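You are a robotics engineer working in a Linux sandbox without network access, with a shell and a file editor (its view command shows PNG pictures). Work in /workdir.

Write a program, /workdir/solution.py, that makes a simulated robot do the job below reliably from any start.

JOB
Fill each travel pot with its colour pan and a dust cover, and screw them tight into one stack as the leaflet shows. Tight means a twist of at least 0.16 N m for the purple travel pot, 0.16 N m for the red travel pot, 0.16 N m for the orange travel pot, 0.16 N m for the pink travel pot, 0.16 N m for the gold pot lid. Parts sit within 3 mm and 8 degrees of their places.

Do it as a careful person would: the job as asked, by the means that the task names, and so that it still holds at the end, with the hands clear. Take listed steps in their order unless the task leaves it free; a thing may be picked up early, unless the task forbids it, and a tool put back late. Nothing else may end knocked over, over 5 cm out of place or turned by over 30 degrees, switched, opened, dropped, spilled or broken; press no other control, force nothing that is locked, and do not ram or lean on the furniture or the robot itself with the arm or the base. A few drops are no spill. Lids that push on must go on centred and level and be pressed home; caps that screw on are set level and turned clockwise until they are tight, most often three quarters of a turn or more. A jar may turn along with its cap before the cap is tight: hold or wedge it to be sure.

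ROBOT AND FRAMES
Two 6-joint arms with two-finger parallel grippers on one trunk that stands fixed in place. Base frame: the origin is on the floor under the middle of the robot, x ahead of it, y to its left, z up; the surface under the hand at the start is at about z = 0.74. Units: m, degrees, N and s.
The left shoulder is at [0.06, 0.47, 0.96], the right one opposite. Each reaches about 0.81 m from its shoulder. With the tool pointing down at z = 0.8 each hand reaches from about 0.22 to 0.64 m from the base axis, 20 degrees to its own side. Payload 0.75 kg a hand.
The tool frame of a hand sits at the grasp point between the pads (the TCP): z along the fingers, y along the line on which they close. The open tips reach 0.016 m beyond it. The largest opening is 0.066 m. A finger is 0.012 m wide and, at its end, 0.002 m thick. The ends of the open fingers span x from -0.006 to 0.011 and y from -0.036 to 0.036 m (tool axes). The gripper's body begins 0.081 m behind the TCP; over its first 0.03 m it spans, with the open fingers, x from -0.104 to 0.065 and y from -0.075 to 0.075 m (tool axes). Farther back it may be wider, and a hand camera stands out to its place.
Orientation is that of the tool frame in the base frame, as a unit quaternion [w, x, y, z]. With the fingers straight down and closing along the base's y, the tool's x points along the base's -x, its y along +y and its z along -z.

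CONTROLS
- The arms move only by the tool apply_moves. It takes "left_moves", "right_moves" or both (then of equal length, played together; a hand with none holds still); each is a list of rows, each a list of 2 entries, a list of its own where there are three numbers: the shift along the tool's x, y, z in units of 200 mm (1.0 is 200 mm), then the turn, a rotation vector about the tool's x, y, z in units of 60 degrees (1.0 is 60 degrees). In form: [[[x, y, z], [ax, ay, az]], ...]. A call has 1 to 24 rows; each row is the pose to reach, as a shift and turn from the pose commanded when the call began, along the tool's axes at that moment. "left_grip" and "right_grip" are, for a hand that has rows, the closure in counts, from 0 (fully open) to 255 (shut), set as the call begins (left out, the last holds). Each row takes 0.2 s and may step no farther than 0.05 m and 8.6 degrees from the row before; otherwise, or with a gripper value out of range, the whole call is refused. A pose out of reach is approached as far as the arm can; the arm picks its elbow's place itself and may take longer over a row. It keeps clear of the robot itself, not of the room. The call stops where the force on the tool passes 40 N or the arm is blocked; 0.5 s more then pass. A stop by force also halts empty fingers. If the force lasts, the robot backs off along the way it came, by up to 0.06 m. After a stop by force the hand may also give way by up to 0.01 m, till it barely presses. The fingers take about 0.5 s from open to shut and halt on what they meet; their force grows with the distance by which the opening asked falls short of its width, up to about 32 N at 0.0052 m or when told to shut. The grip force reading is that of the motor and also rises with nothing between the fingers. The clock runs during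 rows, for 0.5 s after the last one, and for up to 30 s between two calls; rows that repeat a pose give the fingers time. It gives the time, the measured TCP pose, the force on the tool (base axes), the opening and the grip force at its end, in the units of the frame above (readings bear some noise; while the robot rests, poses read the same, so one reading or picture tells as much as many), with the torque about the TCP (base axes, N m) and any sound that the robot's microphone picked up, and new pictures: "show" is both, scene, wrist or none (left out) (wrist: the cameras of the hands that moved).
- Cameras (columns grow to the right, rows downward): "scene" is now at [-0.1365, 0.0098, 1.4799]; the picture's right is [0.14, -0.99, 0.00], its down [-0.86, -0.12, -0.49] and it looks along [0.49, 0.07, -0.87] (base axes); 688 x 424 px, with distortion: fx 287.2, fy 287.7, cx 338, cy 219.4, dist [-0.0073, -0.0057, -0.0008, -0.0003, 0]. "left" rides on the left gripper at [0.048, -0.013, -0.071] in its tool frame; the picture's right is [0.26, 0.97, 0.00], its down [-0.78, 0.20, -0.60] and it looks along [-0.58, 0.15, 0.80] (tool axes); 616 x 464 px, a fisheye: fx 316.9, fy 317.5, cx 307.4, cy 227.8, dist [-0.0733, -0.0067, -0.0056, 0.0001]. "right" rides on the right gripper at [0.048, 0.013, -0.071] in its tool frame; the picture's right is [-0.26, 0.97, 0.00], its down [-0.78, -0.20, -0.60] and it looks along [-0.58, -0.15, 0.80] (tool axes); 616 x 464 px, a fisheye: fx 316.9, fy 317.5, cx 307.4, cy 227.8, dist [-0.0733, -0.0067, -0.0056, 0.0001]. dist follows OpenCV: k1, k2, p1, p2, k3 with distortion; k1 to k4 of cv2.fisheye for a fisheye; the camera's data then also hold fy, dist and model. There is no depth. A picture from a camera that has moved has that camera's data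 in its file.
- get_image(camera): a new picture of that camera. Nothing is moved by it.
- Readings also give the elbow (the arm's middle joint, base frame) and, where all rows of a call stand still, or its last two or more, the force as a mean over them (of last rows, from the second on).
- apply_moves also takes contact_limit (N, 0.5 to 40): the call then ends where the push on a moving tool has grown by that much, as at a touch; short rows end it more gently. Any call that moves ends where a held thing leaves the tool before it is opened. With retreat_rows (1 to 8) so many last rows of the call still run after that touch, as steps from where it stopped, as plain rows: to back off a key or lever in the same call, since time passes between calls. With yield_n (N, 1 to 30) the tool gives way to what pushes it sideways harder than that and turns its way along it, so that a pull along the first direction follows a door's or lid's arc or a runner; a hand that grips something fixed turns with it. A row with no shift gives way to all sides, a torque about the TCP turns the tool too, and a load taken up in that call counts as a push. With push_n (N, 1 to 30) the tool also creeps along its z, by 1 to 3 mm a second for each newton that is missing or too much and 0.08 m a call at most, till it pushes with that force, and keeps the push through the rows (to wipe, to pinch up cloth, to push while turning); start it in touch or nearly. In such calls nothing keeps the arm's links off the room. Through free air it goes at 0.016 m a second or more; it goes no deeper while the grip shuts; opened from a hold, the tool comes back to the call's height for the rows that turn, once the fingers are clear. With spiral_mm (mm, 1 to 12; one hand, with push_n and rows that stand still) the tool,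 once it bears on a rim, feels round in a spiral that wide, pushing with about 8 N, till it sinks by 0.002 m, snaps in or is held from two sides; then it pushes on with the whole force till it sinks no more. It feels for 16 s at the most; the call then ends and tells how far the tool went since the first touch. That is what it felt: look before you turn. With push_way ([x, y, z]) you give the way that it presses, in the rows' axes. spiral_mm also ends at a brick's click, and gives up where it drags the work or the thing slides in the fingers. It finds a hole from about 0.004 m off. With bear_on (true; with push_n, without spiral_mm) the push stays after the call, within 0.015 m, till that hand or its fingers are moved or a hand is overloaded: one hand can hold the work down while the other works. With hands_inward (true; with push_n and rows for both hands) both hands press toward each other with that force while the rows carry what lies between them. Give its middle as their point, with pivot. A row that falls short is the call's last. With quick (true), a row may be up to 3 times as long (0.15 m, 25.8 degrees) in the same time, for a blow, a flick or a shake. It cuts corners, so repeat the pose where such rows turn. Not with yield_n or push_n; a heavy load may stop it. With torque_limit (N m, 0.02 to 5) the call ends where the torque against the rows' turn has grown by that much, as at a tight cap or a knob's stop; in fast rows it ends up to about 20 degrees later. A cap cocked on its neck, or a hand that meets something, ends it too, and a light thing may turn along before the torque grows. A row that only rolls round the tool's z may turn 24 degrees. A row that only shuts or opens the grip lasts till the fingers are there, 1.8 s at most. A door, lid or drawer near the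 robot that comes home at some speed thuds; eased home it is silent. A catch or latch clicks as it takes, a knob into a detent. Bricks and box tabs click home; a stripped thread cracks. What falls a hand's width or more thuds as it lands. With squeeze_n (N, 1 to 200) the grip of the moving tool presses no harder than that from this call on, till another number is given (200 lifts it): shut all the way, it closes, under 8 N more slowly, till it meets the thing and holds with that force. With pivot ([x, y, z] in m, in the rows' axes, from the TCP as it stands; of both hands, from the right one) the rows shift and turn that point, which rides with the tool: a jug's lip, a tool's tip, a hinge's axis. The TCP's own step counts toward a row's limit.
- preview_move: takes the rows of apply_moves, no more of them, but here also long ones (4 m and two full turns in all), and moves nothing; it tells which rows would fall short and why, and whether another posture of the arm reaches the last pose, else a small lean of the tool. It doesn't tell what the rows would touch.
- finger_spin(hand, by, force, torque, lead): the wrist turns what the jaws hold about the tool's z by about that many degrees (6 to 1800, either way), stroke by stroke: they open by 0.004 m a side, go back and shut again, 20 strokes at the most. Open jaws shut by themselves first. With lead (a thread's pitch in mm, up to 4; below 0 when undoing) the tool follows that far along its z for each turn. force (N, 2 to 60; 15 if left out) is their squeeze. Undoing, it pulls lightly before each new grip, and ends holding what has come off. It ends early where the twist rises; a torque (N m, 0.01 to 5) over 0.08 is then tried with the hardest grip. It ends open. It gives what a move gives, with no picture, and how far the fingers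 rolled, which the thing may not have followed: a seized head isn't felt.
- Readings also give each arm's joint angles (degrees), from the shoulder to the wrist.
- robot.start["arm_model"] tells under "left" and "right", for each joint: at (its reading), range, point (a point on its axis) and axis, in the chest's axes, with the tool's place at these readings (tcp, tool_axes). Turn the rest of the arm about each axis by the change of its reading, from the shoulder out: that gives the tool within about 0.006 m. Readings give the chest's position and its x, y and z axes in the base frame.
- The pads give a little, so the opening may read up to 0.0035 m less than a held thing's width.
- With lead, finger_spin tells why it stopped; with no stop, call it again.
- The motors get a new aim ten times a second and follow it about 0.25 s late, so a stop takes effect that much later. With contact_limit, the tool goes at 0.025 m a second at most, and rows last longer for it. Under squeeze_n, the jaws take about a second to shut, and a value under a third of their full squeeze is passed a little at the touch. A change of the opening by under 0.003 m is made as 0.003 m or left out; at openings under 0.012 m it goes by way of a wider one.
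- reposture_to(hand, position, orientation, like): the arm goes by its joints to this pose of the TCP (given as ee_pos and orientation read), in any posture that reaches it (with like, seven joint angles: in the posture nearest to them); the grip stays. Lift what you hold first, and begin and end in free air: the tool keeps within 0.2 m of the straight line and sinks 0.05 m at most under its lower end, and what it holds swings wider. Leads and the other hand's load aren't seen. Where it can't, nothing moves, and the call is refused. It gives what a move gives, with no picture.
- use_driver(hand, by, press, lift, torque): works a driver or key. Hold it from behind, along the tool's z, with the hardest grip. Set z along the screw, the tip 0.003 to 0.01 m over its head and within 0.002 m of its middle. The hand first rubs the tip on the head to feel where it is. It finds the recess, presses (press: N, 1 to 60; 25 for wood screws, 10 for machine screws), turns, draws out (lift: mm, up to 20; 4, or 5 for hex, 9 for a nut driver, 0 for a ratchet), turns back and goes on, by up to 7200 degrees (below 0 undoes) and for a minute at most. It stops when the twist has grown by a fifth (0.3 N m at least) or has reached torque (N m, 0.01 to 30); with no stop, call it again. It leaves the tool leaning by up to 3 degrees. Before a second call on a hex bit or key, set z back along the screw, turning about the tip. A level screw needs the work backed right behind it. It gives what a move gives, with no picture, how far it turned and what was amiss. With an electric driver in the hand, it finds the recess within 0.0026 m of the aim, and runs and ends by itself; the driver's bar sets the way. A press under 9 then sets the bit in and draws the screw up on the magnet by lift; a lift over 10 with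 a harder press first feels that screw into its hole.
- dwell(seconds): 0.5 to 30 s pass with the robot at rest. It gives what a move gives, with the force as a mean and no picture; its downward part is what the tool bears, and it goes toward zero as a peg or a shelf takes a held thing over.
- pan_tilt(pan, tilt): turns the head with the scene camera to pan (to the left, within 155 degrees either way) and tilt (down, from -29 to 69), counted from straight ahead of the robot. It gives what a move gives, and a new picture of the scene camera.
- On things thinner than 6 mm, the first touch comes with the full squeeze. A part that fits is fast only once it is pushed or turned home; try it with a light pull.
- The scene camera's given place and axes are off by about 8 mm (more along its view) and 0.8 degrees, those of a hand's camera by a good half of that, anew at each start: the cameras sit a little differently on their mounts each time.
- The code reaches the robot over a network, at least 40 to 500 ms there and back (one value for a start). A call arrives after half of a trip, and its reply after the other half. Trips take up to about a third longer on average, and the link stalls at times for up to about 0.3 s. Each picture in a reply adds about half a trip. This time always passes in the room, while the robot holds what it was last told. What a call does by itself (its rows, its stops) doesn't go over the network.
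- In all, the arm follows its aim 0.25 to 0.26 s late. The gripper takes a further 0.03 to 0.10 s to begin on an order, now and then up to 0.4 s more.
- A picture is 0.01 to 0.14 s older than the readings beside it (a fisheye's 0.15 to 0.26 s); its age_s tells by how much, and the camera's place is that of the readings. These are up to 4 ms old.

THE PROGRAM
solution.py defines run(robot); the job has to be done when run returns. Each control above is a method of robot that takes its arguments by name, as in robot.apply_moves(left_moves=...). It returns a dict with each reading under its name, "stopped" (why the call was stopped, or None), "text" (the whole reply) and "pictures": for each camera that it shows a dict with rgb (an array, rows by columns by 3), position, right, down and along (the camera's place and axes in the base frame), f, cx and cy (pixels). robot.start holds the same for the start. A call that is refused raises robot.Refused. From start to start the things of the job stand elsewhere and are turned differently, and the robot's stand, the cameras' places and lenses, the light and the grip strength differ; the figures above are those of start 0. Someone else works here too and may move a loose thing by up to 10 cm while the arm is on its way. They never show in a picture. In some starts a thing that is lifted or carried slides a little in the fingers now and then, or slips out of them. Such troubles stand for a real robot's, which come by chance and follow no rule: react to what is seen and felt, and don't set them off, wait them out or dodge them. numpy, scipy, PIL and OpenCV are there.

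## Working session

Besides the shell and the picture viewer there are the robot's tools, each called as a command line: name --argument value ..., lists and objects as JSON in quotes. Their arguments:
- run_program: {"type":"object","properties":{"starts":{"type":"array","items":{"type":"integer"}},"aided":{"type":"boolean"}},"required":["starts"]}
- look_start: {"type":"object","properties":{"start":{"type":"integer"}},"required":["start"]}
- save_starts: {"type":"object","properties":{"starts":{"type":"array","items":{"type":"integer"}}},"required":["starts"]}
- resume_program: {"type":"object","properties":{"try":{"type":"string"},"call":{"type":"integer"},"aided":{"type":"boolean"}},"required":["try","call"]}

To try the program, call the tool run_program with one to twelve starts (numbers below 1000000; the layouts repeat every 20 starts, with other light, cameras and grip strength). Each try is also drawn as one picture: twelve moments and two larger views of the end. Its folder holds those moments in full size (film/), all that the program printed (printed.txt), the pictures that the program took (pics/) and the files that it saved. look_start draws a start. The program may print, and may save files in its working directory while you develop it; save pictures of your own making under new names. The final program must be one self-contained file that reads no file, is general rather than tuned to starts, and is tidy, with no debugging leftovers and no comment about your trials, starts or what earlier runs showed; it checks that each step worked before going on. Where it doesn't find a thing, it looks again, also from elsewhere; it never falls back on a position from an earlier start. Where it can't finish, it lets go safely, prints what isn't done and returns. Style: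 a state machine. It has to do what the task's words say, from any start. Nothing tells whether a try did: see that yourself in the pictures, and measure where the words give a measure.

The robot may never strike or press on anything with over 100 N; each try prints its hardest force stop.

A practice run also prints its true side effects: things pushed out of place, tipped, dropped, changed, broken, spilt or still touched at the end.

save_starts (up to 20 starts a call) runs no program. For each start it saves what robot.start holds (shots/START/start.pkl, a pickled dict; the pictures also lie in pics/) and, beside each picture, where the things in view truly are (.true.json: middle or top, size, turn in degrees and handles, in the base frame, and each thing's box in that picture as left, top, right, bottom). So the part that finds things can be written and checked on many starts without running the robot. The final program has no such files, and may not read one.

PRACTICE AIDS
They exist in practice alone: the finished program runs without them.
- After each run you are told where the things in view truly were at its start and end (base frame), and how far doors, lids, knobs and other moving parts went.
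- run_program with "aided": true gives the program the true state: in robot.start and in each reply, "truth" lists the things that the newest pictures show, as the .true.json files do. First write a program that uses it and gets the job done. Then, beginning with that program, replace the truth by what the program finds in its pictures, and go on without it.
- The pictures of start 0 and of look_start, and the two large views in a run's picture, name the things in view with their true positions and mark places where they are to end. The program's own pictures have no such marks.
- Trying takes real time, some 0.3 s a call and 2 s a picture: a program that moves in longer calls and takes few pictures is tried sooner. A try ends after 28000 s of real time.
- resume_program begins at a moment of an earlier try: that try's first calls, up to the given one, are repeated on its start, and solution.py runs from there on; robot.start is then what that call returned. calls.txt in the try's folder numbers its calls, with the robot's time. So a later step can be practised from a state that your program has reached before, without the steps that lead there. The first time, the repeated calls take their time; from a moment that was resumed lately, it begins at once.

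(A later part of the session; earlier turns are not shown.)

```bash
cd /workdir && wc -l src/*.py && cat src/d_job.py
```

```text
  301 src/a_arm.py
  324 src/b_view.py
  218 src/c_bench.py
  557 src/d_job.py
 1400 total


BASE = "black pot"
STEPS = [name for colour in ("purple", "red", "orange", "pink") for name in (colour + " pot", colour + " pan", "cover")] + ["lid"]
SHAPES = [POT, PAN, COVER] * 4 + [LID]
PITCH, THREAD = 25.25 * MM, 4.0 * MM
SEATS = {PAN: 10.5 * MM, COVER: 21.0 * MM}
STROKE = 150.0
SWINGS = np.arange(-STROKE, STROKE + 1, 15)
PATIENCE = 50
# Aims for a landing on the neck, outward and sideways; the soft arm drifts outward where it bears on something.
LANDINGS = MM * np.array([[-0.6, 0, 0], [-0.6, 0.7, 0], [-0.6, -0.7, 0]])
# Stances of the left hand; the right one takes their mirror images.
PARK = np.array([0.25, 0.4, 1.02, 0, 0])
LOOKOUTS = np.array([[0.33, 0.22, 0.95, 43, 0], [0.45, 0.24, 0.95, 30, 0], [0.57, 0.2, 0.94, 25, 15], [0.47, 0.02, 0.93, -20, 22],
                     [0.34, 0.03, 0.91, 100, 0]])
MORE_LOOKOUTS = np.array([[0.42, 0.33, 0.93, 140, 0], [0.4, 0.1, 0.91, -70, 0], [0.28, 0.1, 0.91, 30, 0], [0.5, 0.35, 0.94, -30, 0]])


def mirrored(hand, stance):
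    return stance * [1, hand.side, 1, hand.side, 1]


def pots_on(steps):
    """How many pots are screwed on after so many steps; the lid counts as one."""
    return (steps + 2) // 3


def final_tilts(shape):
    """The tilts of the grip by which a part may go onto the stack."""
    return TILTS[:3] if shape in SEATS else TILTS[:1]


class Job:
    """The state machine. Each state does one step, checks it and returns the next state."""

    def __init__(self, robot):
        self.robot = robot
        self.hands = [Hand(robot, "left"), Hand(robot, "right")]
        self.parked = dict.fromkeys(self.hands, False)
        self.bench = self.site = self.builder = self.holder = self.holder_way = self.stack = self.top = None
        self.done, self.caught, self.troubles, self.states = 0, False, 0, [0] * (len(STEPS) + 1)

    def run(self):
        state = self.survey
        while state and self.states[self.done] < PATIENCE + 5:
            self.states[self.done] += 1
            try:
                if self.states[self.done] == PATIENCE:
                    raise Trouble("too many tries")
                state = state()
            except (Trouble, self.robot.Refused) as trouble:
                print("Trouble after %d of %d steps: %s" % (self.done, len(STEPS), trouble))
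                self.troubles += 1
                state = self.recover
        print("Not done: " + ", ".join(STEPS[self.done:]) if self.done < len(STEPS) else "The stack is filled and tight.")

    # Moves

    def park(self, hand):
        if not self.parked[hand]:
            if self.bench and hand.stance()[4] < 60:
                hand.go(*self.bench.route(hand, mirrored(hand, PARK), self.bench.parts), speed=0.25)
            else:
                hand.swing_to(mirrored(hand, PARK))
            self.parked[hand] = True

    def travel(self, hand, goal, **options):
        self.park(self.hands[hand is self.hands[0]])
        self.parked[hand] = False
        way = self.bench.route(hand, goal, self.bench.others(hand.load and hand.load.part)) if self.bench else [goal]
        hand.go(*way, speed=0.15 if hand.load else 0.25, **options)

    def close(self, hand, width):
        hand.grip(0)
        if not hand.holds(width):
            raise Trouble("no proper hold")

    def take(self, hand, part, foot, swing, tilt):
        """Comes down on a part and grips it."""
        stance = gripping(hand, part.shape, foot, swing, tilt)
        for _ in range(3):
            hand.go(stance, width=part.shape.opening)
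            hand.settle(stance, 0.0008, 0.001, 3)
            self.close(hand, part.shape.width)
            if abs(hand.stance()[2] - stance[2]) < 0.0025:
                break
        hand.load = Load(hand, part, foot)
        hand.load.foot[1] = 0

    def let_go(self, hand, gap=0.016, rise=HOVER):
        hand.grip(hand.width + gap)
        hand.load = None
        hand.go(hand.drawn_in(hand.stance() + rise * RISE))

    def pick(self, hand, part, stance):
        self.travel(hand, stance + HOVER * RISE, width=OPEN, picture=True)
        foot = self.find_part(View(hand), part).place
        part.place = np.r_[foot[:2], TABLE]
        self.take(hand, part, (foot + part.place) / 2, *stance[3:])
        hand.go(hand.stance() + 0.025 * RISE)

    def put(self, hand, spot, swing):
        load = hand.load
        tilt = np.clip(load.tilt(), -15, 45)
        self.travel(hand, hand.bringing(load.foot, spot, swing, tilt) + 0.025 * RISE, picture=True)
        seen = self.find_load(View(hand))
        stance = hand.bringing(load.foot, spot + 0.004 * UP * (not seen), swing, load.tilt())
        if not hand.can_take(stance):
            stance = hand.bringing(load.foot, spot + load.part.shape.radius * np.sin(abs(load.tilt() - tilt) * DEG) * UP, swing, tilt)
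        hand.go(stance)
        if hand.stance()[2] > stance[2] + 0.001:
            hand.go(stance - 0.0005 * RISE, free=False)
        load.part.place = spot
        self.let_go(hand)

    def carry(self, part, plan):
        if not plan:
            raise Trouble("no way to move the " + part.name)
        hand, stance, spot, swing = plan
        self.pick(hand, part, stance)
        self.put(hand, spot, swing)

    def stage(self, part, later):
        """Brings a part to where the builder can take it for the stack, or else nearer to there."""
        bench, builder = self.bench, self.builder
        spots, costs = bench.free_spots(part, self.site)
        strain = builder.strain(gripping(builder, part.shape, spots, 0, final_tilts(part.shape)[-1] / 2))
        costs += np.minimum(strain, 3 + 10 * apart(spots, builder.shoulder)) + 100 * (apart(spots, part.place) < 0.02)
        others = bench.others(part) + later

        def further(spot):
            cost = bench.best_grasp([builder], part.shape, spot, others, final_tilts(part.shape))[0]
            return cost if cost < 3 else 5 + bench.best_grasp([builder], part.shape, spot, others)[0]

        self.carry(part, bench.plan_move(self.hands, part, spots, costs, further))

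    def look_at_stack(self, swings):
        """Takes the builder to where it sees the top of the stack beside what it holds."""
        hand = self.builder
        tip = hand.load.foot[2] if hand.load else 0.022
        stances = hand.bringing(np.array([0.03, 0, tip + 0.022]), self.stack.place + self.stack.height * UP, swings, 0)
        room = self.bench.room(hand, stances, OPEN, self.bench.others(self.stack, hand.load and hand.load.part))
        costs = abs(swings - hand.stance()[3]) / 90 + 100 * ~hand.reaches(stances) + 100 * np.maximum(0.015 - room, 0)
        self.travel(hand, hand.drawn_in(stances[costs.argmin()]), picture=True, **({} if hand.load else {"width": OPEN}))
        return View(hand), swings[costs.argmin()]

    def come_over_mouth(self, swings, shift=(0, 0, 0)):
        """Brings the load level over the stack's mouth. Gives that stance."""
        hand, load = self.builder, self.builder.load
        view, swing = self.look_at_stack(swings)
        if not self.find_load(view) or abs(load.tilt()) > final_tilts(load.part.shape)[-1] + 10:
            raise Trouble("the %s has slid in the fingers" % load.part.name)
        view.hide(load)
        if not self.find_top(view, pots_on(self.done)):
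            raise Trouble("the stack is not where it was")
        aim = self.top + rot(hand.bearing(self.top) * UP) @ shift + (POT.height + 0.003) * UP
        stance = hand.bringing(load.foot, aim, swing, load.tilt() * (abs(load.tilt()) > 1.5))
        hand.go(stance + 0.012 * RISE, stance, speed=0.1)
        hand.settle(stance, 0.0007, 0.0015)
        return stance

    def withdraw(self):
        """The holder lets go and leaves along the way it came."""
        holder, way = self.holder, self.holder_way
        holder.grip(OPEN)
        holder.go(*way[min(np.linalg.norm(way - holder.stance(), axis=1).argmin() + 1, len(way) - 1):])
        self.holder_way = None

    def nudge(self):
        """Moves a part that may lie askew on the stack to the middle, from two sides."""
        hand = self.builder
        for swing in (0, 90):
            stance = np.r_[self.stack.place + (self.stack.shape.height + 0.018) * UP, swing, 0]
            self.travel(hand, stance + HOVER * RISE, width=OPEN)
            hand.go(stance)
            hand.settle(stance, 0.001, 0.001, 3)
            hand.grip(SHAPES[self.done].width + 0.001)
            self.let_go(hand, OPEN)

    def retake(self, foot, swing):
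        """Grips the part of this step where it lies on the stack."""
        hand, part = self.builder, Part(STEPS[self.done], SHAPES[self.done], self.stack.place)
        self.travel(hand, gripping(hand, part.shape, foot, swing, 0) + 0.035 * RISE)
        self.take(hand, part, foot, swing, 0)

    def lower_stack(self, loose=0.0):
        hand = self.builder
        stance = hand.bringing(hand.load.foot, self.top + (PITCH + loose) * UP, hand.stance()[3], 0)
        if hand.stance()[2] > stance[2] + 0.005:
            hand.go(stance, free=False)

    def on_neck(self, hand):
        """Whether the hand holds a pot or the lid that it has set on the stack."""
        part = hand.load and hand.load.part
        return part and hand.holds(part.shape.width) and part not in self.bench.parts and part.shape not in SEATS

    def note_thread(self, caught):
        pots = pots_on(self.done + caught)
        self.caught, self.stack.shape = caught, pot(below=pots * PITCH / MM) if pots else BALM
        self.stack.height = self.stack.shape.height

    def free(self, hand):
        """Puts down what a hand still holds and takes it up into free air."""
        load = hand.load
        if load and hand.width > load.part.shape.width - 0.005 and load.part in self.bench.parts:
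            hand.go(hand.drawn_in(hand.stance() + 0.02 * RISE), free=False)
            hand.swing_to(hand.stance())
            self.put(hand, *self.bench.rest_for(hand, self.site))
            return
        if load:
            self.bench.parts = self.bench.others(load.part)
        self.let_go(hand, 0.008 if hand.width < 0.04 else 0.016, 0.035)
        hand.swing_to(hand.stance())

    # Looks

    def find_part(self, view, part):
        fit = view.locate(part.shape, part.place, 0.008, 0.0012)
        if not fit or fit.support < (0.48 if part.shape is LID else 0.55):
            raise Trouble("the %s is not where it was" % part.name)
        if part is not self.stack and view.name_of(part.shape, fit.place) not in (part.name, None):
            raise Trouble("another part lies in the place of the " + part.name)
        return fit

    def find_load(self, view):
        """Measures how the load lies in the fingers; a pitch has to earn its place by a clearly better fit."""
        hand, fits = view.hand, []
        load, (position, turn) = hand.load, hand.pose()
        if load.part.shape is not COVER:
            view.mask[:] = 1
        for pitch in (0, 7, -7, 14, -14, 22, -22):
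            axis = turn @ rot([0, pitch * DEG, 0]) @ load.axis
            span = 0.008 if pitch else 0.004
            foot = view.search(load.part.shape, position + turn @ load.foot, lattice(span, turn[:, 0], span, turn[:, 2]), axis)
            fit = view.fit(load.part.shape, foot, axis, (0.0015,) * 3, 0.03)
            if fit and fit.support > 0.55:
                fits.append((fit.support - abs(pitch) / 80, fit))
        view.mask_fingers()
        if fits:
            fit = max(fits, key=lambda option: option[0])[1]
            load.foot, load.axis = turn.T @ (fit.place - position), turn.T @ fit.axis
            return fit

    def find_top(self, view, pots, loose=0.0):
        """Finds the top pot of the stack, or its lid, if it stands level at the height it should."""
        foot = self.stack.place + (pots * PITCH + loose / 2) * UP
        fit = view.locate(LID if pots == pots_on(len(STEPS)) else SHOULDER, foot, 0.012, 0.003)
        if fit and fit.support > 0.65 and abs(fit.place[2] - foot[2]) < 0.005 + loose / 2:
            self.top, self.stack.place = np.r_[fit.place[:2], (fit.place[2] + foot[2]) / 2], np.r_[fit.place[:2], TABLE]
            return fit

    def find_filling(self, view):
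        """Finds the pan or cover of this step, if it lies flat in the top pot."""
        shape = SHAPES[self.done]
        view.keep_within(self.top + circle(0.0185, POT.height, 40))
        seat = self.top + SEATS[shape] * UP
        fit = view.locate(shape, seat, 0.002, 0.003)
        if fit and fit.support > 0.6 and abs(fit.place[2] - seat[2]) < 0.005 and view.name_of(shape, fit.place) == STEPS[self.done]:
            return fit

    def find_stray(self, view):
        """Finds the pan or cover of this step, if it lies flat on the top pot's rim."""
        shape, rim = SHAPES[self.done], self.stack.place + self.stack.shape.height * UP
        fit = view.locate(shape, rim, 0.024, 0.003)
        if (fit and fit.support > 0.75 and apart(fit.place, rim) > 0.003 and abs(fit.place[2] - rim[2]) < 0.004
                and view.name_of(shape, fit.place) == STEPS[self.done]):
            return fit

    def find_stack(self, views):
        """Finds a stack that has been moved."""
        stack, name = self.stack, ([BASE] + STEPS[::3])[pots_on(self.done + self.caught)]
        shifts = lattice(0.12, np.eye(3)[0], 0.12, np.eye(3)[1], 0.002)
        fits = [view.locate(stack.shape, view.search(stack.shape, stack.place, shifts), 0.003, 0.003) for view in views]
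        fits = [fit for fit in fits if fit and fit.support > 0.6 and abs(fit.place[2] - TABLE) < 0.006
                and fit.view.name_of(stack.shape, fit.place) == name]
        if fits:
            stack.place = np.r_[max(group(fits, 0.008), key=len)[0].place[:2], TABLE]
        return bool(fits)

    def tour(self, lookouts):
        """Pictures from the lookouts, which are turned a little otherwise after each trouble."""
        views = []
        for hand in self.hands:
            for stance in mirrored(hand, lookouts - [0, 0, 0, 25 * abs(np.sin(self.troubles)), 0]):
                stance[2] = max(stance[2], TABLE + self.stack.height + 0.05 if self.stack else 0)
                self.travel(hand, hand.drawn_in(stance), width=OPEN, picture=True)
                views.append(View(hand))
        return views

    def take_stock(self, groups):
        """The parts still needed, by the best groups of sightings, and the names of those not seen."""
        parts, wanted = [], STEPS[self.done + self.caught:] + [BASE] * (not self.stack)
        for members in sorted(groups, key=lambda members: -sum(fit.support for fit in members)):
            place = np.r_[np.median([fit.place[:2] for fit in members], axis=0), TABLE]
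            if members[0].name in wanted and all(apart(place, part.place) > 0.03 for part in parts):
                wanted.remove(members[0].name)
                parts.append(Part(members[0].name, members[0].shape, place))
        return parts, wanted

    # States

    def survey(self):
        """Finds all parts, and from them how the arms and cameras truly stand."""
        views = [] if self.troubles else [View(hand) for hand in self.hands]
        for hand in self.hands:
            self.park(hand)
        for lookouts in (LOOKOUTS, MORE_LOOKOUTS):
            views += self.tour(lookouts)
            for hand in self.hands:
                fit_mount(hand, [view for view in views if view.hand is hand])
            rough = [fit for view in views for fit in view.detect((POT, BALM, PAN), 0.012)]
            calibrate(self.hands, group(rough, 0.15), (100, 50, 25, 12, 6, 3, 3))
            for _ in range(2):
                calibrate(self.hands, group([fit for view in views for fit in view.detect(height_spread=0.003)], 0.008), (6, 3, 3, 3))
            parts, missing = self.take_stock(group([fit for view in views for fit in view.detect()], 0.008))
            if not missing:
                self.bench = Bench(views, parts)
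                return self.choose_site
        raise Trouble("not found: " + ", ".join(missing))

    def choose_site(self):
        """Chooses where the stack is built, which hand builds it and which one holds it."""
        bench, base = self.bench, self.bench.named(BASE)[0]
        spots, options = np.vstack([bench.spots, base.place]), []
        crowd = sum(0.3 * np.clip((0.125 - apart(spots, part.place)) / 0.05, 0, 1)
                    + (apart(spots, part.place) < (0.068 if part.name == STEPS[self.done] else 0.095)) for part in bench.others(base))
        for builder, holder in (self.hands, self.hands[::-1]):
            far = sum(not builder.reaches(gripping(builder, part.shape, part.place, 0, 0) + HOVER * RISE) for part in bench.parts)
            out, across = apart(spots, builder.shoulder), apart(spots, holder.shoulder)
            costs = crowd + 0.8 * far + 0.5 * (apart(spots, base.place) > 0) + 4 * out + 2 * abs(across - 0.6)
            usable = (out < 0.55) & (across > 0.49) & (across < 0.73) & (spots[:, 0] > 0.3)
            options += [(costs[k], spots[k], builder, holder) for k in np.flatnonzero(usable)]
        for _, spot, builder, holder in sorted(options, key=lambda option: option[0]):
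            sweep = gripping(builder, POT, spot + PITCH * UP, SWINGS, 0)
            if bench.room(builder, sweep, OPEN, []).min() > 0.02 and all(
                    bench.hold_height(holder, spot + shift, []) < TABLE + 0.09 for shift in circle(0.012, 0, 4)):
                self.site, self.builder, self.holder = spot, builder, holder
                return self.clear_site
        raise Trouble("no place to build the stack")

    def clear_site(self):
        """Moves off the parts that the growing stack would bar, and brings the balm pot to the site."""
        bench, base = self.bench, self.bench.named(BASE)[0]
        for part in bench.others(base):
            turn = max(step for step, name in enumerate(STEPS) if name == part.name)
            later = [Part(BASE, POT, self.site, POT.height + PITCH * pots_on(turn))]
            distance = apart(part.place, self.site)
            if distance < 0.064 or (distance < 0.2 and bench.best_grasp(self.hands, part.shape, part.place, bench.others(part, base) + later)[0] > 3.5):
                self.stage(part, later)
                return self.clear_site
        if apart(base.place, self.site) < 0.01:
            self.stack = base
            return self.fetch
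        plan = bench.plan_move(self.hands, base, self.site[None], np.zeros(1))
        if plan:
            self.carry(base, plan)
        else:
            self.stage(base, [])
        return self.clear_site

    def fetch(self):
        """The builder takes the next part; one that is too far for a steep grip is brought nearer first."""
        if self.done == len(STEPS):
            return self.finish
        if self.caught:
            return self.review
        parts = self.bench.named(STEPS[self.done])
        if not parts:
            return self.search
        options = [(*self.bench.best_grasp([self.builder], part.shape, part.place, self.bench.others(part), final_tilts(part.shape)), part)
                   for part in parts]
        cost, stance, part = min(options, key=lambda option: option[0] + 5 * apart(option[2].place, self.site))
        if cost > 3.5:
            self.stage(min(parts, key=lambda part: apart(part.place, self.builder.shoulder)), [])
            return self.fetch
        self.pick(self.builder, part, stance)
        return self.fill if part.shape in SEATS else self.set_on

    def fill(self):
        """Lowers a cover to its seat, or a pan as far as the fingers can follow, and lets it go."""
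        hand = self.builder
        stance = self.come_over_mouth(SWINGS)
        self.bench.parts.remove(hand.load.part)
        if SHAPES[self.done] is PAN:
            stance[2] = self.top[2] + POT.height + 0.018
        else:
            stance[2] -= POT.height - SEATS[COVER]
        hand.go(stance)
        self.let_go(hand, 0.009, 0.023)
        return self.inspect

    def set_on(self):
        """Sets a pot or the lid on the neck, anew if it stays up on the rim. One that may lie askew in the fingers is
        gripped afresh there."""
        hand, load = self.builder, self.builder.load
        for landing, shift in enumerate(LANDINGS):
            if landing:
                hand.go(hand.stance() + 0.01 * RISE, free=False)
            seated = self.come_over_mouth(np.array([STROKE]), shift) - (0.003 + POT.height - PITCH - THREAD) * RISE
            hand.go(seated, free=False)
            hand.press(0.007)
            if hand.stance()[2] < seated[2] + 0.0016:
                break
        self.bench.parts.remove(load.part)
        if load.part.shape is LID or seated[4] or abs(load.foot[0]) > 0.002:
            hand.press(0)
            hand.grip(OPEN)
            self.take(hand, load.part, self.top + (PITCH + THREAD) * UP, STROKE, 0)
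        return self.run_down

    def run_down(self):
        """Starts the thread under a push, so that the stack does not turn along. The part has to sink."""
        hand = self.builder
        hand.press(0.007)
        height = hand.stance()[2]
        hand.roll(2 * STROKE)
        hand.press(0)
        self.note_thread(height - hand.stance()[2] > 0.0007)
        return self.hold if self.caught else self.try_thread

    def try_thread(self):
        """Lifts the pot or lid on the neck, and looks whether the stack comes along or stays behind."""
        hand = self.builder
        hand.go(hand.stance() + 0.012 * RISE, free=False)
        hand.swing_to(hand.stance())
        self.stack.height = pots_on(self.done + 1) * PITCH + POT.height
        view, _ = self.look_at_stack(np.clip(hand.stance()[3:4], -STROKE, STROKE))
        view.hide(hand.load)
        self.note_thread(not self.find_top(view, pots_on(self.done)))
        if self.caught:
            self.lower_stack(THREAD)
            return self.hold
        self.bench.parts.append(hand.load.part)
        return self.set_on

    def hold(self):
        """The other hand takes hold of the pot below the joint; a low stack is lifted for that."""
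        hand, holder = self.builder, self.holder
        seam = self.top[2] + PITCH
        height = self.bench.hold_height(holder, hand.load.place(), self.bench.others(self.stack), seam - 0.016)
        if height == np.inf:
            raise Trouble("no room to hold the stack")
        self.parked[holder], way = False, holder.way_out(holding(holder, hand.load.place(), height))
        holder.swing_to(way[-1])
        if height + 0.016 - seam > 0.002:
            hand.go(hand.stance() + (height + 0.016 - seam) * RISE, free=False)
        self.holder_way = way = holder.way_out(holding(holder, hand.load.place(), hand.load.place()[2] - 0.018))
        holder.go(*way[-2::-1], width=OPEN)
        holder.settle(way[0], 0.0012, 0.0025, 3)
        self.close(holder, POT.width)
        return self.tighten

    def tighten(self):
        """Turns stroke by stroke until the wrist, which gives a degree for each 0.12 N m, stays far enough behind."""
        hand, strained = self.builder, 0
        for _ in range(4):
            hand.grip(OPEN)
            hand.roll(hand.stance()[3] - STROKE)
            self.close(hand, hand.load.part.shape.width)
            lag = 0
            while hand.stance()[3] > -STROKE:
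                step = 20 if lag < 1.3 else 5
                lag = hand.roll(step)
                strained += step * (lag > 2.3)
                if lag > 3.3 or strained > 40:
                    hand.roll(-lag)
                    return self.set_down
            hand.roll(-max(lag, 0.5))
        raise Trouble("the joint does not get tight")

    def set_down(self):
        self.withdraw()
        self.lower_stack()
        self.let_go(self.builder, rise=0.035)
        return self.inspect

    def inspect(self):
        """Looks whether the part of this step is in its place."""
        shape, pots = SHAPES[self.done], pots_on(self.done + 1)
        self.stack.height = pots * PITCH + (LID if shape is LID else POT).height
        view, _ = self.look_at_stack(SWINGS)
        if not self.find_top(view, pots) or (shape in SEATS and not self.find_filling(view)):
            raise Trouble("the %s is not in its place" % STEPS[self.done])
        self.done, self.caught = self.done + 1, False
        return self.fetch

    def recover(self):
        """Frees the hands and goes on from what is then seen, unless this step has taken too many tries."""
        patient = self.states[self.done] < PATIENCE and self.done < len(STEPS)
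        if self.holder_way is not None:
            self.builder.grip(0)
            self.withdraw()
        if self.builder and self.on_neck(self.builder):
            self.lower_stack(THREAD)
            if patient:
                return self.try_thread
        for hand in self.hands:
            if not self.parked[hand] and hand.stance()[4] < 60:
                self.free(hand)
        if not patient:
            return self.finish
        return self.review if self.stack else self.search if self.bench else self.survey

    def review(self):
        """Looks whether the part of this step has got onto the stack, and takes it up if it is not yet in its place."""
        hand, shape, pots = self.builder, SHAPES[self.done], pots_on(self.done + 1)
        self.stack.height = pots * PITCH + (LID if shape is LID else POT).height + 0.005
        view, swing = self.look_at_stack(SWINGS)
        neck = self.stack.place
        if shape not in SEATS and self.find_top(view, pots, THREAD):
            foot = self.top + THREAD / 2 * UP * (not self.caught)
            self.stack.place, self.top = neck, neck + pots_on(self.done) * PITCH * UP
            self.retake(foot, STROKE)
            return self.try_thread
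        if self.find_top(view, pots_on(self.done)):
            self.note_thread(False)
        else:
            self.top = None
        if shape in SEATS and self.top is not None and self.find_filling(view):
            self.done += 1
        elif shape in SEATS and (stray := self.find_stray(View(hand))):
            self.retake(stray.place, swing)
            self.bench.parts.append(hand.load.part)
            hand.go(hand.stance() + 0.02 * RISE)
            return self.fill
        return self.search

    def search(self):
        """Finds the parts that are left anew, and the stack if it has been moved."""
        fits, before, lost = [], self.bench.others(self.stack), self.stack and self.top is None
        for lookouts in (LOOKOUTS, MORE_LOOKOUTS):
            views = self.tour(lookouts)
            lost = lost and not self.find_stack(views)
            fits += [fit for view in views for fit in self.bench.sightings(view, self.stack)]
            parts, missing = self.take_stock(group(fits, 0.008))
            if not missing and not lost:
                break
        needed = STEPS[self.done] if self.stack else BASE
        parts += [old for old in before if old.name in missing and old.name != needed and all(apart(old.place, new.place) > 0.03 for new in parts)]
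        self.bench.parts = parts + [self.stack] * bool(self.stack)
        if needed in missing and self.stack and not lost:
            self.nudge()
        if needed in missing or lost:
            raise Trouble("the %s is not found" % ("stack" if lost else needed))
        if not self.stack:
            return self.choose_site
        self.stack.height = self.stack.shape.height
        return self.fetch if apart(self.stack.place, self.site) < 0.02 else self.choose_site

    def finish(self):
        for hand in self.hands:
            self.park(hand)


def run(robot):
    Job(robot).run()
```

```bash
cd /workdir && cat src/c_bench.py
```

```text
TILTS = (0, 8, 15, 21, 27, 33, 39, 45)


def group(fits, radius):
    """Groups the sightings of the same part."""
    groups = []
    for fit in sorted(fits, key=lambda f: -f.support):
        for members in groups:
            if members[0].name == fit.name and np.linalg.norm((members[0].place - fit.place)[:2]) < radius:
                members.append(fit)
                break
        else:
            groups.append([fit])
    return groups


def calibrate(hands, groups, scales):
    """Adjusts the joint offsets, base shift and camera mount of both arms until all sightings of each part agree.
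    Each picture may be off a little on its own. Returns the places of the parts and the median misfit."""
    views = list(dict.fromkeys(fit.view for members in groups for fit in members))
    first_place, first_view = 30, 30 + 2 * len(groups)
    spread = np.r_[np.tile(np.r_[DEG * np.array([2, 2, 2, 4, 3, 4]), [0.003] * 3, np.ones(6)], 2), np.ones(2 * len(groups)),
                   np.tile(np.repeat([0.0003, 0.0014], 3), len(views))]
    state = np.r_[hands[0].error, hands[1].error, np.ravel([np.median([f.place[:2] for f in g], axis=0) for g in groups]),
                  np.zeros(6 * len(views))]
    expected, prior = np.zeros(len(state)), np.diag(1 / spread ** 2)
    expected[first_place:first_view] = state[first_place:first_view]
    for k, hand in enumerate(hands):
        mount = slice(15 * k + 9, 15 * k + 15)
        expected[mount], prior[mount, mount] = hand.finger_fit
    for scale in scales:
        normal, gradient, misfits = prior.copy(), prior @ (state - expected), []
        frames = {view: (view.camera(), view.hand.chain(view.q + view.hand.error[:6])) for view in views}
        for number, members in enumerate(groups):
            spot = first_place + 2 * number + np.arange(2)
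            place = np.r_[state[spot], TABLE]
            for fit in members:
                (position, turn), (_, tool, axes, points) = frames[fit.view]
                own = first_view + 6 * views.index(fit.view) + np.arange(6)
                line = place - position
                loose = np.vstack([np.eye(3), cross(np.eye(3), line)]).T
                moves = np.vstack([cross(axes, place - points - fit.view.hand.error[6:9]), np.eye(3), tool.T, cross(tool.T, line)]).T
                jac = fit.weight @ turn.T @ np.hstack([-moves, np.eye(3)[:, :2], -loose])
                miss = fit.weight @ (turn.T @ (line - loose @ state[own]) - fit.seen)
                columns = np.r_[15 * hands.index(fit.view.hand) + np.arange(15), spot, own]
                weight = 1 / (1 + miss @ miss / scale ** 2)
                normal[np.ix_(columns, columns)] += weight * jac.T @ jac
                gradient[columns] += weight * jac.T @ miss
                misfits.append(np.linalg.norm(miss))
        state -= np.linalg.solve(normal, gradient)
        hands[0].error, hands[1].error = state[:15].copy(), state[15:30].copy()
    return [np.r_[xy, TABLE] for xy in state[first_place:first_view].reshape(-1, 2)], np.median(misfits)


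class Part:
    def __init__(self, name, shape, place, height=None):
        self.name, self.shape, self.place, self.height = name, shape, place, height or shape.height


class Load:
    """A part in a hand: its foot and its axis in the tool frame."""

    def __init__(self, hand, part, foot):
        position, turn = hand.pose()
        self.hand, self.part, self.foot, self.axis = hand, part, turn.T @ (foot - position), turn.T @ UP

    def place(self):
        position, turn = self.hand.pose()
        return position + turn @ self.foot

    def tilt(self):
        """The tilt of the hand at which the part is level."""
        return np.arctan2(-self.axis[0], -self.axis[2]) / DEG

    def balls(self):
        ring = np.vstack([circle(self.part.shape.radius - 0.005, 0.005, 10), [0, 0, 0.005]])
        return np.c_[self.foot + ring @ upright(self.axis).T, np.full(len(ring), 0.005)]


class Bench:
    """The loose parts, the bare wood, and the room that all other things leave. Wherever a picture shows wood,
    the line of sight is free."""

    CORNER, CELL = np.array([0.1, -0.7, TABLE]), np.array([0.005, 0.005, 0.01])

    def __init__(self, views, parts):
        self.parts = parts
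        cells = self.CORNER + self.CELL * np.moveaxis(np.mgrid[:160, :280, :1], 0, -1)[:, :, 0]
        heights = np.full(cells.shape[:2], 0.13)
        for view in views:
            wood = cv2.erode(np.float32(wooden(*view.colours(view.image))) * view.mask, np.ones((3, 3)))
            for level in np.arange(0, 0.13, 0.01):
                heights[(sample(wood, view.pixels(cells + level * UP)) > 0.99) & (heights > level)] = level
        for part in parts:
            heights[apart(cells, part.place) < part.shape.radius + 0.012] = 0
        heights = ndimage.grey_opening(heights, size=(3, 3))
        near, right = np.min([part.place[:2] for part in parts], axis=0)
        left = cells[0, (heights[cells[:, 0, 0] > near] == 0).sum(axis=0) > 30, 1].max()
        standing = ndimage.distance_transform_edt(heights == 0) * self.CELL[0] > 0.034
        standing &= (cells[..., 0] > near) & (cells[..., 1] > right - 0.03) & (cells[..., 1] < left)
        self.spots = cells[::2, ::2][standing[::2, ::2]]
        heights[(cells[..., 0] < near - 0.02) | (cells[..., 1] > left - 0.01)] = 0
        blobs, _ = ndimage.label(heights > 0.125)
        leaflets = ndimage.binary_dilation((blobs > 0) & (np.bincount(blobs.ravel())[blobs] > 400), iterations=4) & (heights > 0)
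        heights[leaflets] = np.minimum(1.4 * self.CELL[0] * np.cumsum(leaflets, axis=0), 0.23)[leaflets]
        heights[cells[..., 0] < 0.175] = 0.1
        self.heights = heights
        self.field = ndimage.distance_transform_edt(np.arange(32) * self.CELL[2] >= heights[..., None], sampling=self.CELL)

    def named(self, name):
        return [part for part in self.parts if part.name == name]

    def others(self, *parts):
        return [part for part in self.parts if part not in parts]

    def room(self, hand, stances, width, parts):
        """How far the hand keeps from the surroundings and the given parts."""
        points, radii = hand.balls(stances, width)
        gaps = ndimage.map_coordinates(self.field, np.moveaxis((points - self.CORNER) / self.CELL, -1, 0), order=1, mode="nearest")
        for part in parts:
            beside, above = apart(points, part.place) - part.shape.radius, points[..., 2] - TABLE - part.height
            gaps = np.minimum(gaps, np.hypot(np.maximum(beside, 0), np.maximum(above, 0)))
        return (gaps - radii).min(axis=-1)

    def sightings(self, view, stack):
        """What a picture shows on the table, apart from the stack and what it hides."""
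        eye, found = view.camera()[0], []
        for fit in view.detect():
            line = fit.place + fit.shape.height * UP + np.linspace(0, 1, 60)[:, None] * (eye - fit.place - fit.shape.height * UP)
            if not (stack and ((apart(line, stack.place) < 0.03) & (line[:, 2] < TABLE + stack.height + 0.015)).any()):
                found.append(fit)
        return found

    def route(self, hand, goal, parts):
        """The lowest arch to a stance that keeps clear of everything."""
        share = (1 - np.cos(np.linspace(0, np.pi, 41)))[:, None] / 2
        line = hand.stance() * (1 - share) + goal * share
        best = -np.inf, None
        for height in np.arange(0, 0.2, 0.01):
            path = hand.drawn_in(line + RISE * height * np.sin(np.pi * share).clip(0) ** 0.35)
            room = self.room(hand, path, hand.width if hand.load else OPEN, parts)
            ends = [room[end] + 0.2 * np.linalg.norm(path[:, :3] - path[end, :3], axis=1) for end in (0, -1)]
            spare = (room - np.minimum(np.minimum(*ends), 0.015)).min()
            if spare > best[0]:
                best = spare, path[1:]
            if spare > -0.002:
                break
        return best[1]

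    def grasp(self, hand, shape, place, tilt, parts):
        """Cost and stance of the best grip on a part at a place with a given tilt."""
        swings = np.arange(-150.0, 151, 10)
        stances = gripping(hand, shape, place, swings, tilt)
        usable = hand.reaches(stances) & hand.reaches(stances + HOVER * RISE)
        if not usable.any():
            return np.inf, None
        stances = stances[usable]
        column = stances[:, None] + RISE * HOVER * np.array([[0], [0.4]])
        room = np.minimum(self.room(hand, column, shape.opening, parts).min(axis=1), self.room(hand, stances + HOVER * RISE, OPEN, parts))
        costs = tilt / 25 + abs(stances[:, 3]) / 400 + hand.strain(stances) + (np.maximum(0.014 - room, 0) / 0.007) ** 2
        for k in np.argsort(costs)[:4]:
            if room[k] > 0.002 and hand.can_take(stances[k]):
                return costs[k], stances[k]
        return np.inf, None

    def best_grasp(self, hands, shape, place, parts, tilts=TILTS):
        return min((self.grasp(hand, shape, place, tilt, parts) for hand in hands for tilt in tilts), key=lambda option: option[0])

    def plan_move(self, hands, part, spots, costs, further=lambda spot: 0):
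        """The cheapest way to carry a part to one of the spots: hand, grip, spot and the swing there."""
        others, best = self.others(part), (np.inf, None)
        for hand in hands:
            for tilt in TILTS:
                cost, stance = self.grasp(hand, part.shape, part.place, tilt, others)
                least = cost + costs + hand.strain(gripping(hand, part.shape, spots, 0, tilt))
                for k in np.argsort(least)[:40:5]:
                    if least[k] < best[0]:
                        more, there = self.grasp(hand, part.shape, spots[k], tilt, others)
                        total = cost + costs[k] + more + further(spots[k])
                        best = min(best, (total, there is not None and (hand, stance, spots[k], there[3])), key=lambda option: option[0])
        return best[1]

    def rest_for(self, hand, site):
        """A spot near the hand where it can put its load down, and the swing there."""
        part = hand.load.part
        spots, costs = self.free_spots(part, site)
        costs += 5 * apart(spots, hand.stance()) + 4 * apart(spots, hand.shoulder)
        for spot in spots[np.argsort(costs)][::3]:
            cost, stance = self.grasp(hand, part.shape, spot, np.clip(hand.load.tilt(), -15, 45), self.others(part))
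            if cost < 4:
                return spot, stance[3]
        raise Trouble("no place to put the %s down" % part.name)

    def free_spots(self, part, site):
        """Spots where a part can stand clear of the site, with a cost for distance and crowding."""
        gaps = np.min([apart(self.spots, other.place) - other.shape.radius for other in self.others(part)], axis=0) - part.shape.radius
        free = (gaps > 0.016) & (apart(self.spots, site) > 0.1)
        return self.spots[free], 3 * apart(self.spots[free], part.place) + 25 * np.maximum(0.04 - gaps[free], 0)

    def hold_height(self, hand, place, parts, lowest=0.0):
        """The lowest height at which a level hand gets at the stack."""
        for height in np.arange(max(lowest, TABLE + 0.08), TABLE + 0.125, 0.005):
            way = hand.way_out(holding(hand, place, height))
            if self.room(hand, way, OPEN, parts).min() > 0.006 and all(map(hand.can_take, way)):
                return height
        return np.inf


def gripping(hand, shape, foot, swing, tilt):
    height = shape.tips + shape.bearing * np.cos(tilt * DEG) + 0.004 * np.sin(tilt * DEG)
    return hand.bringing(np.array([0, 0, 0.016 - shape.bearing]), foot + height * UP, swing, tilt)


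def holding(hand, place, height):
    """The stance in which a level hand holds the stack."""
    return hand.bringing(np.array([0, 0, 0.005]), np.r_[place[:2], height], 0, 90)
```

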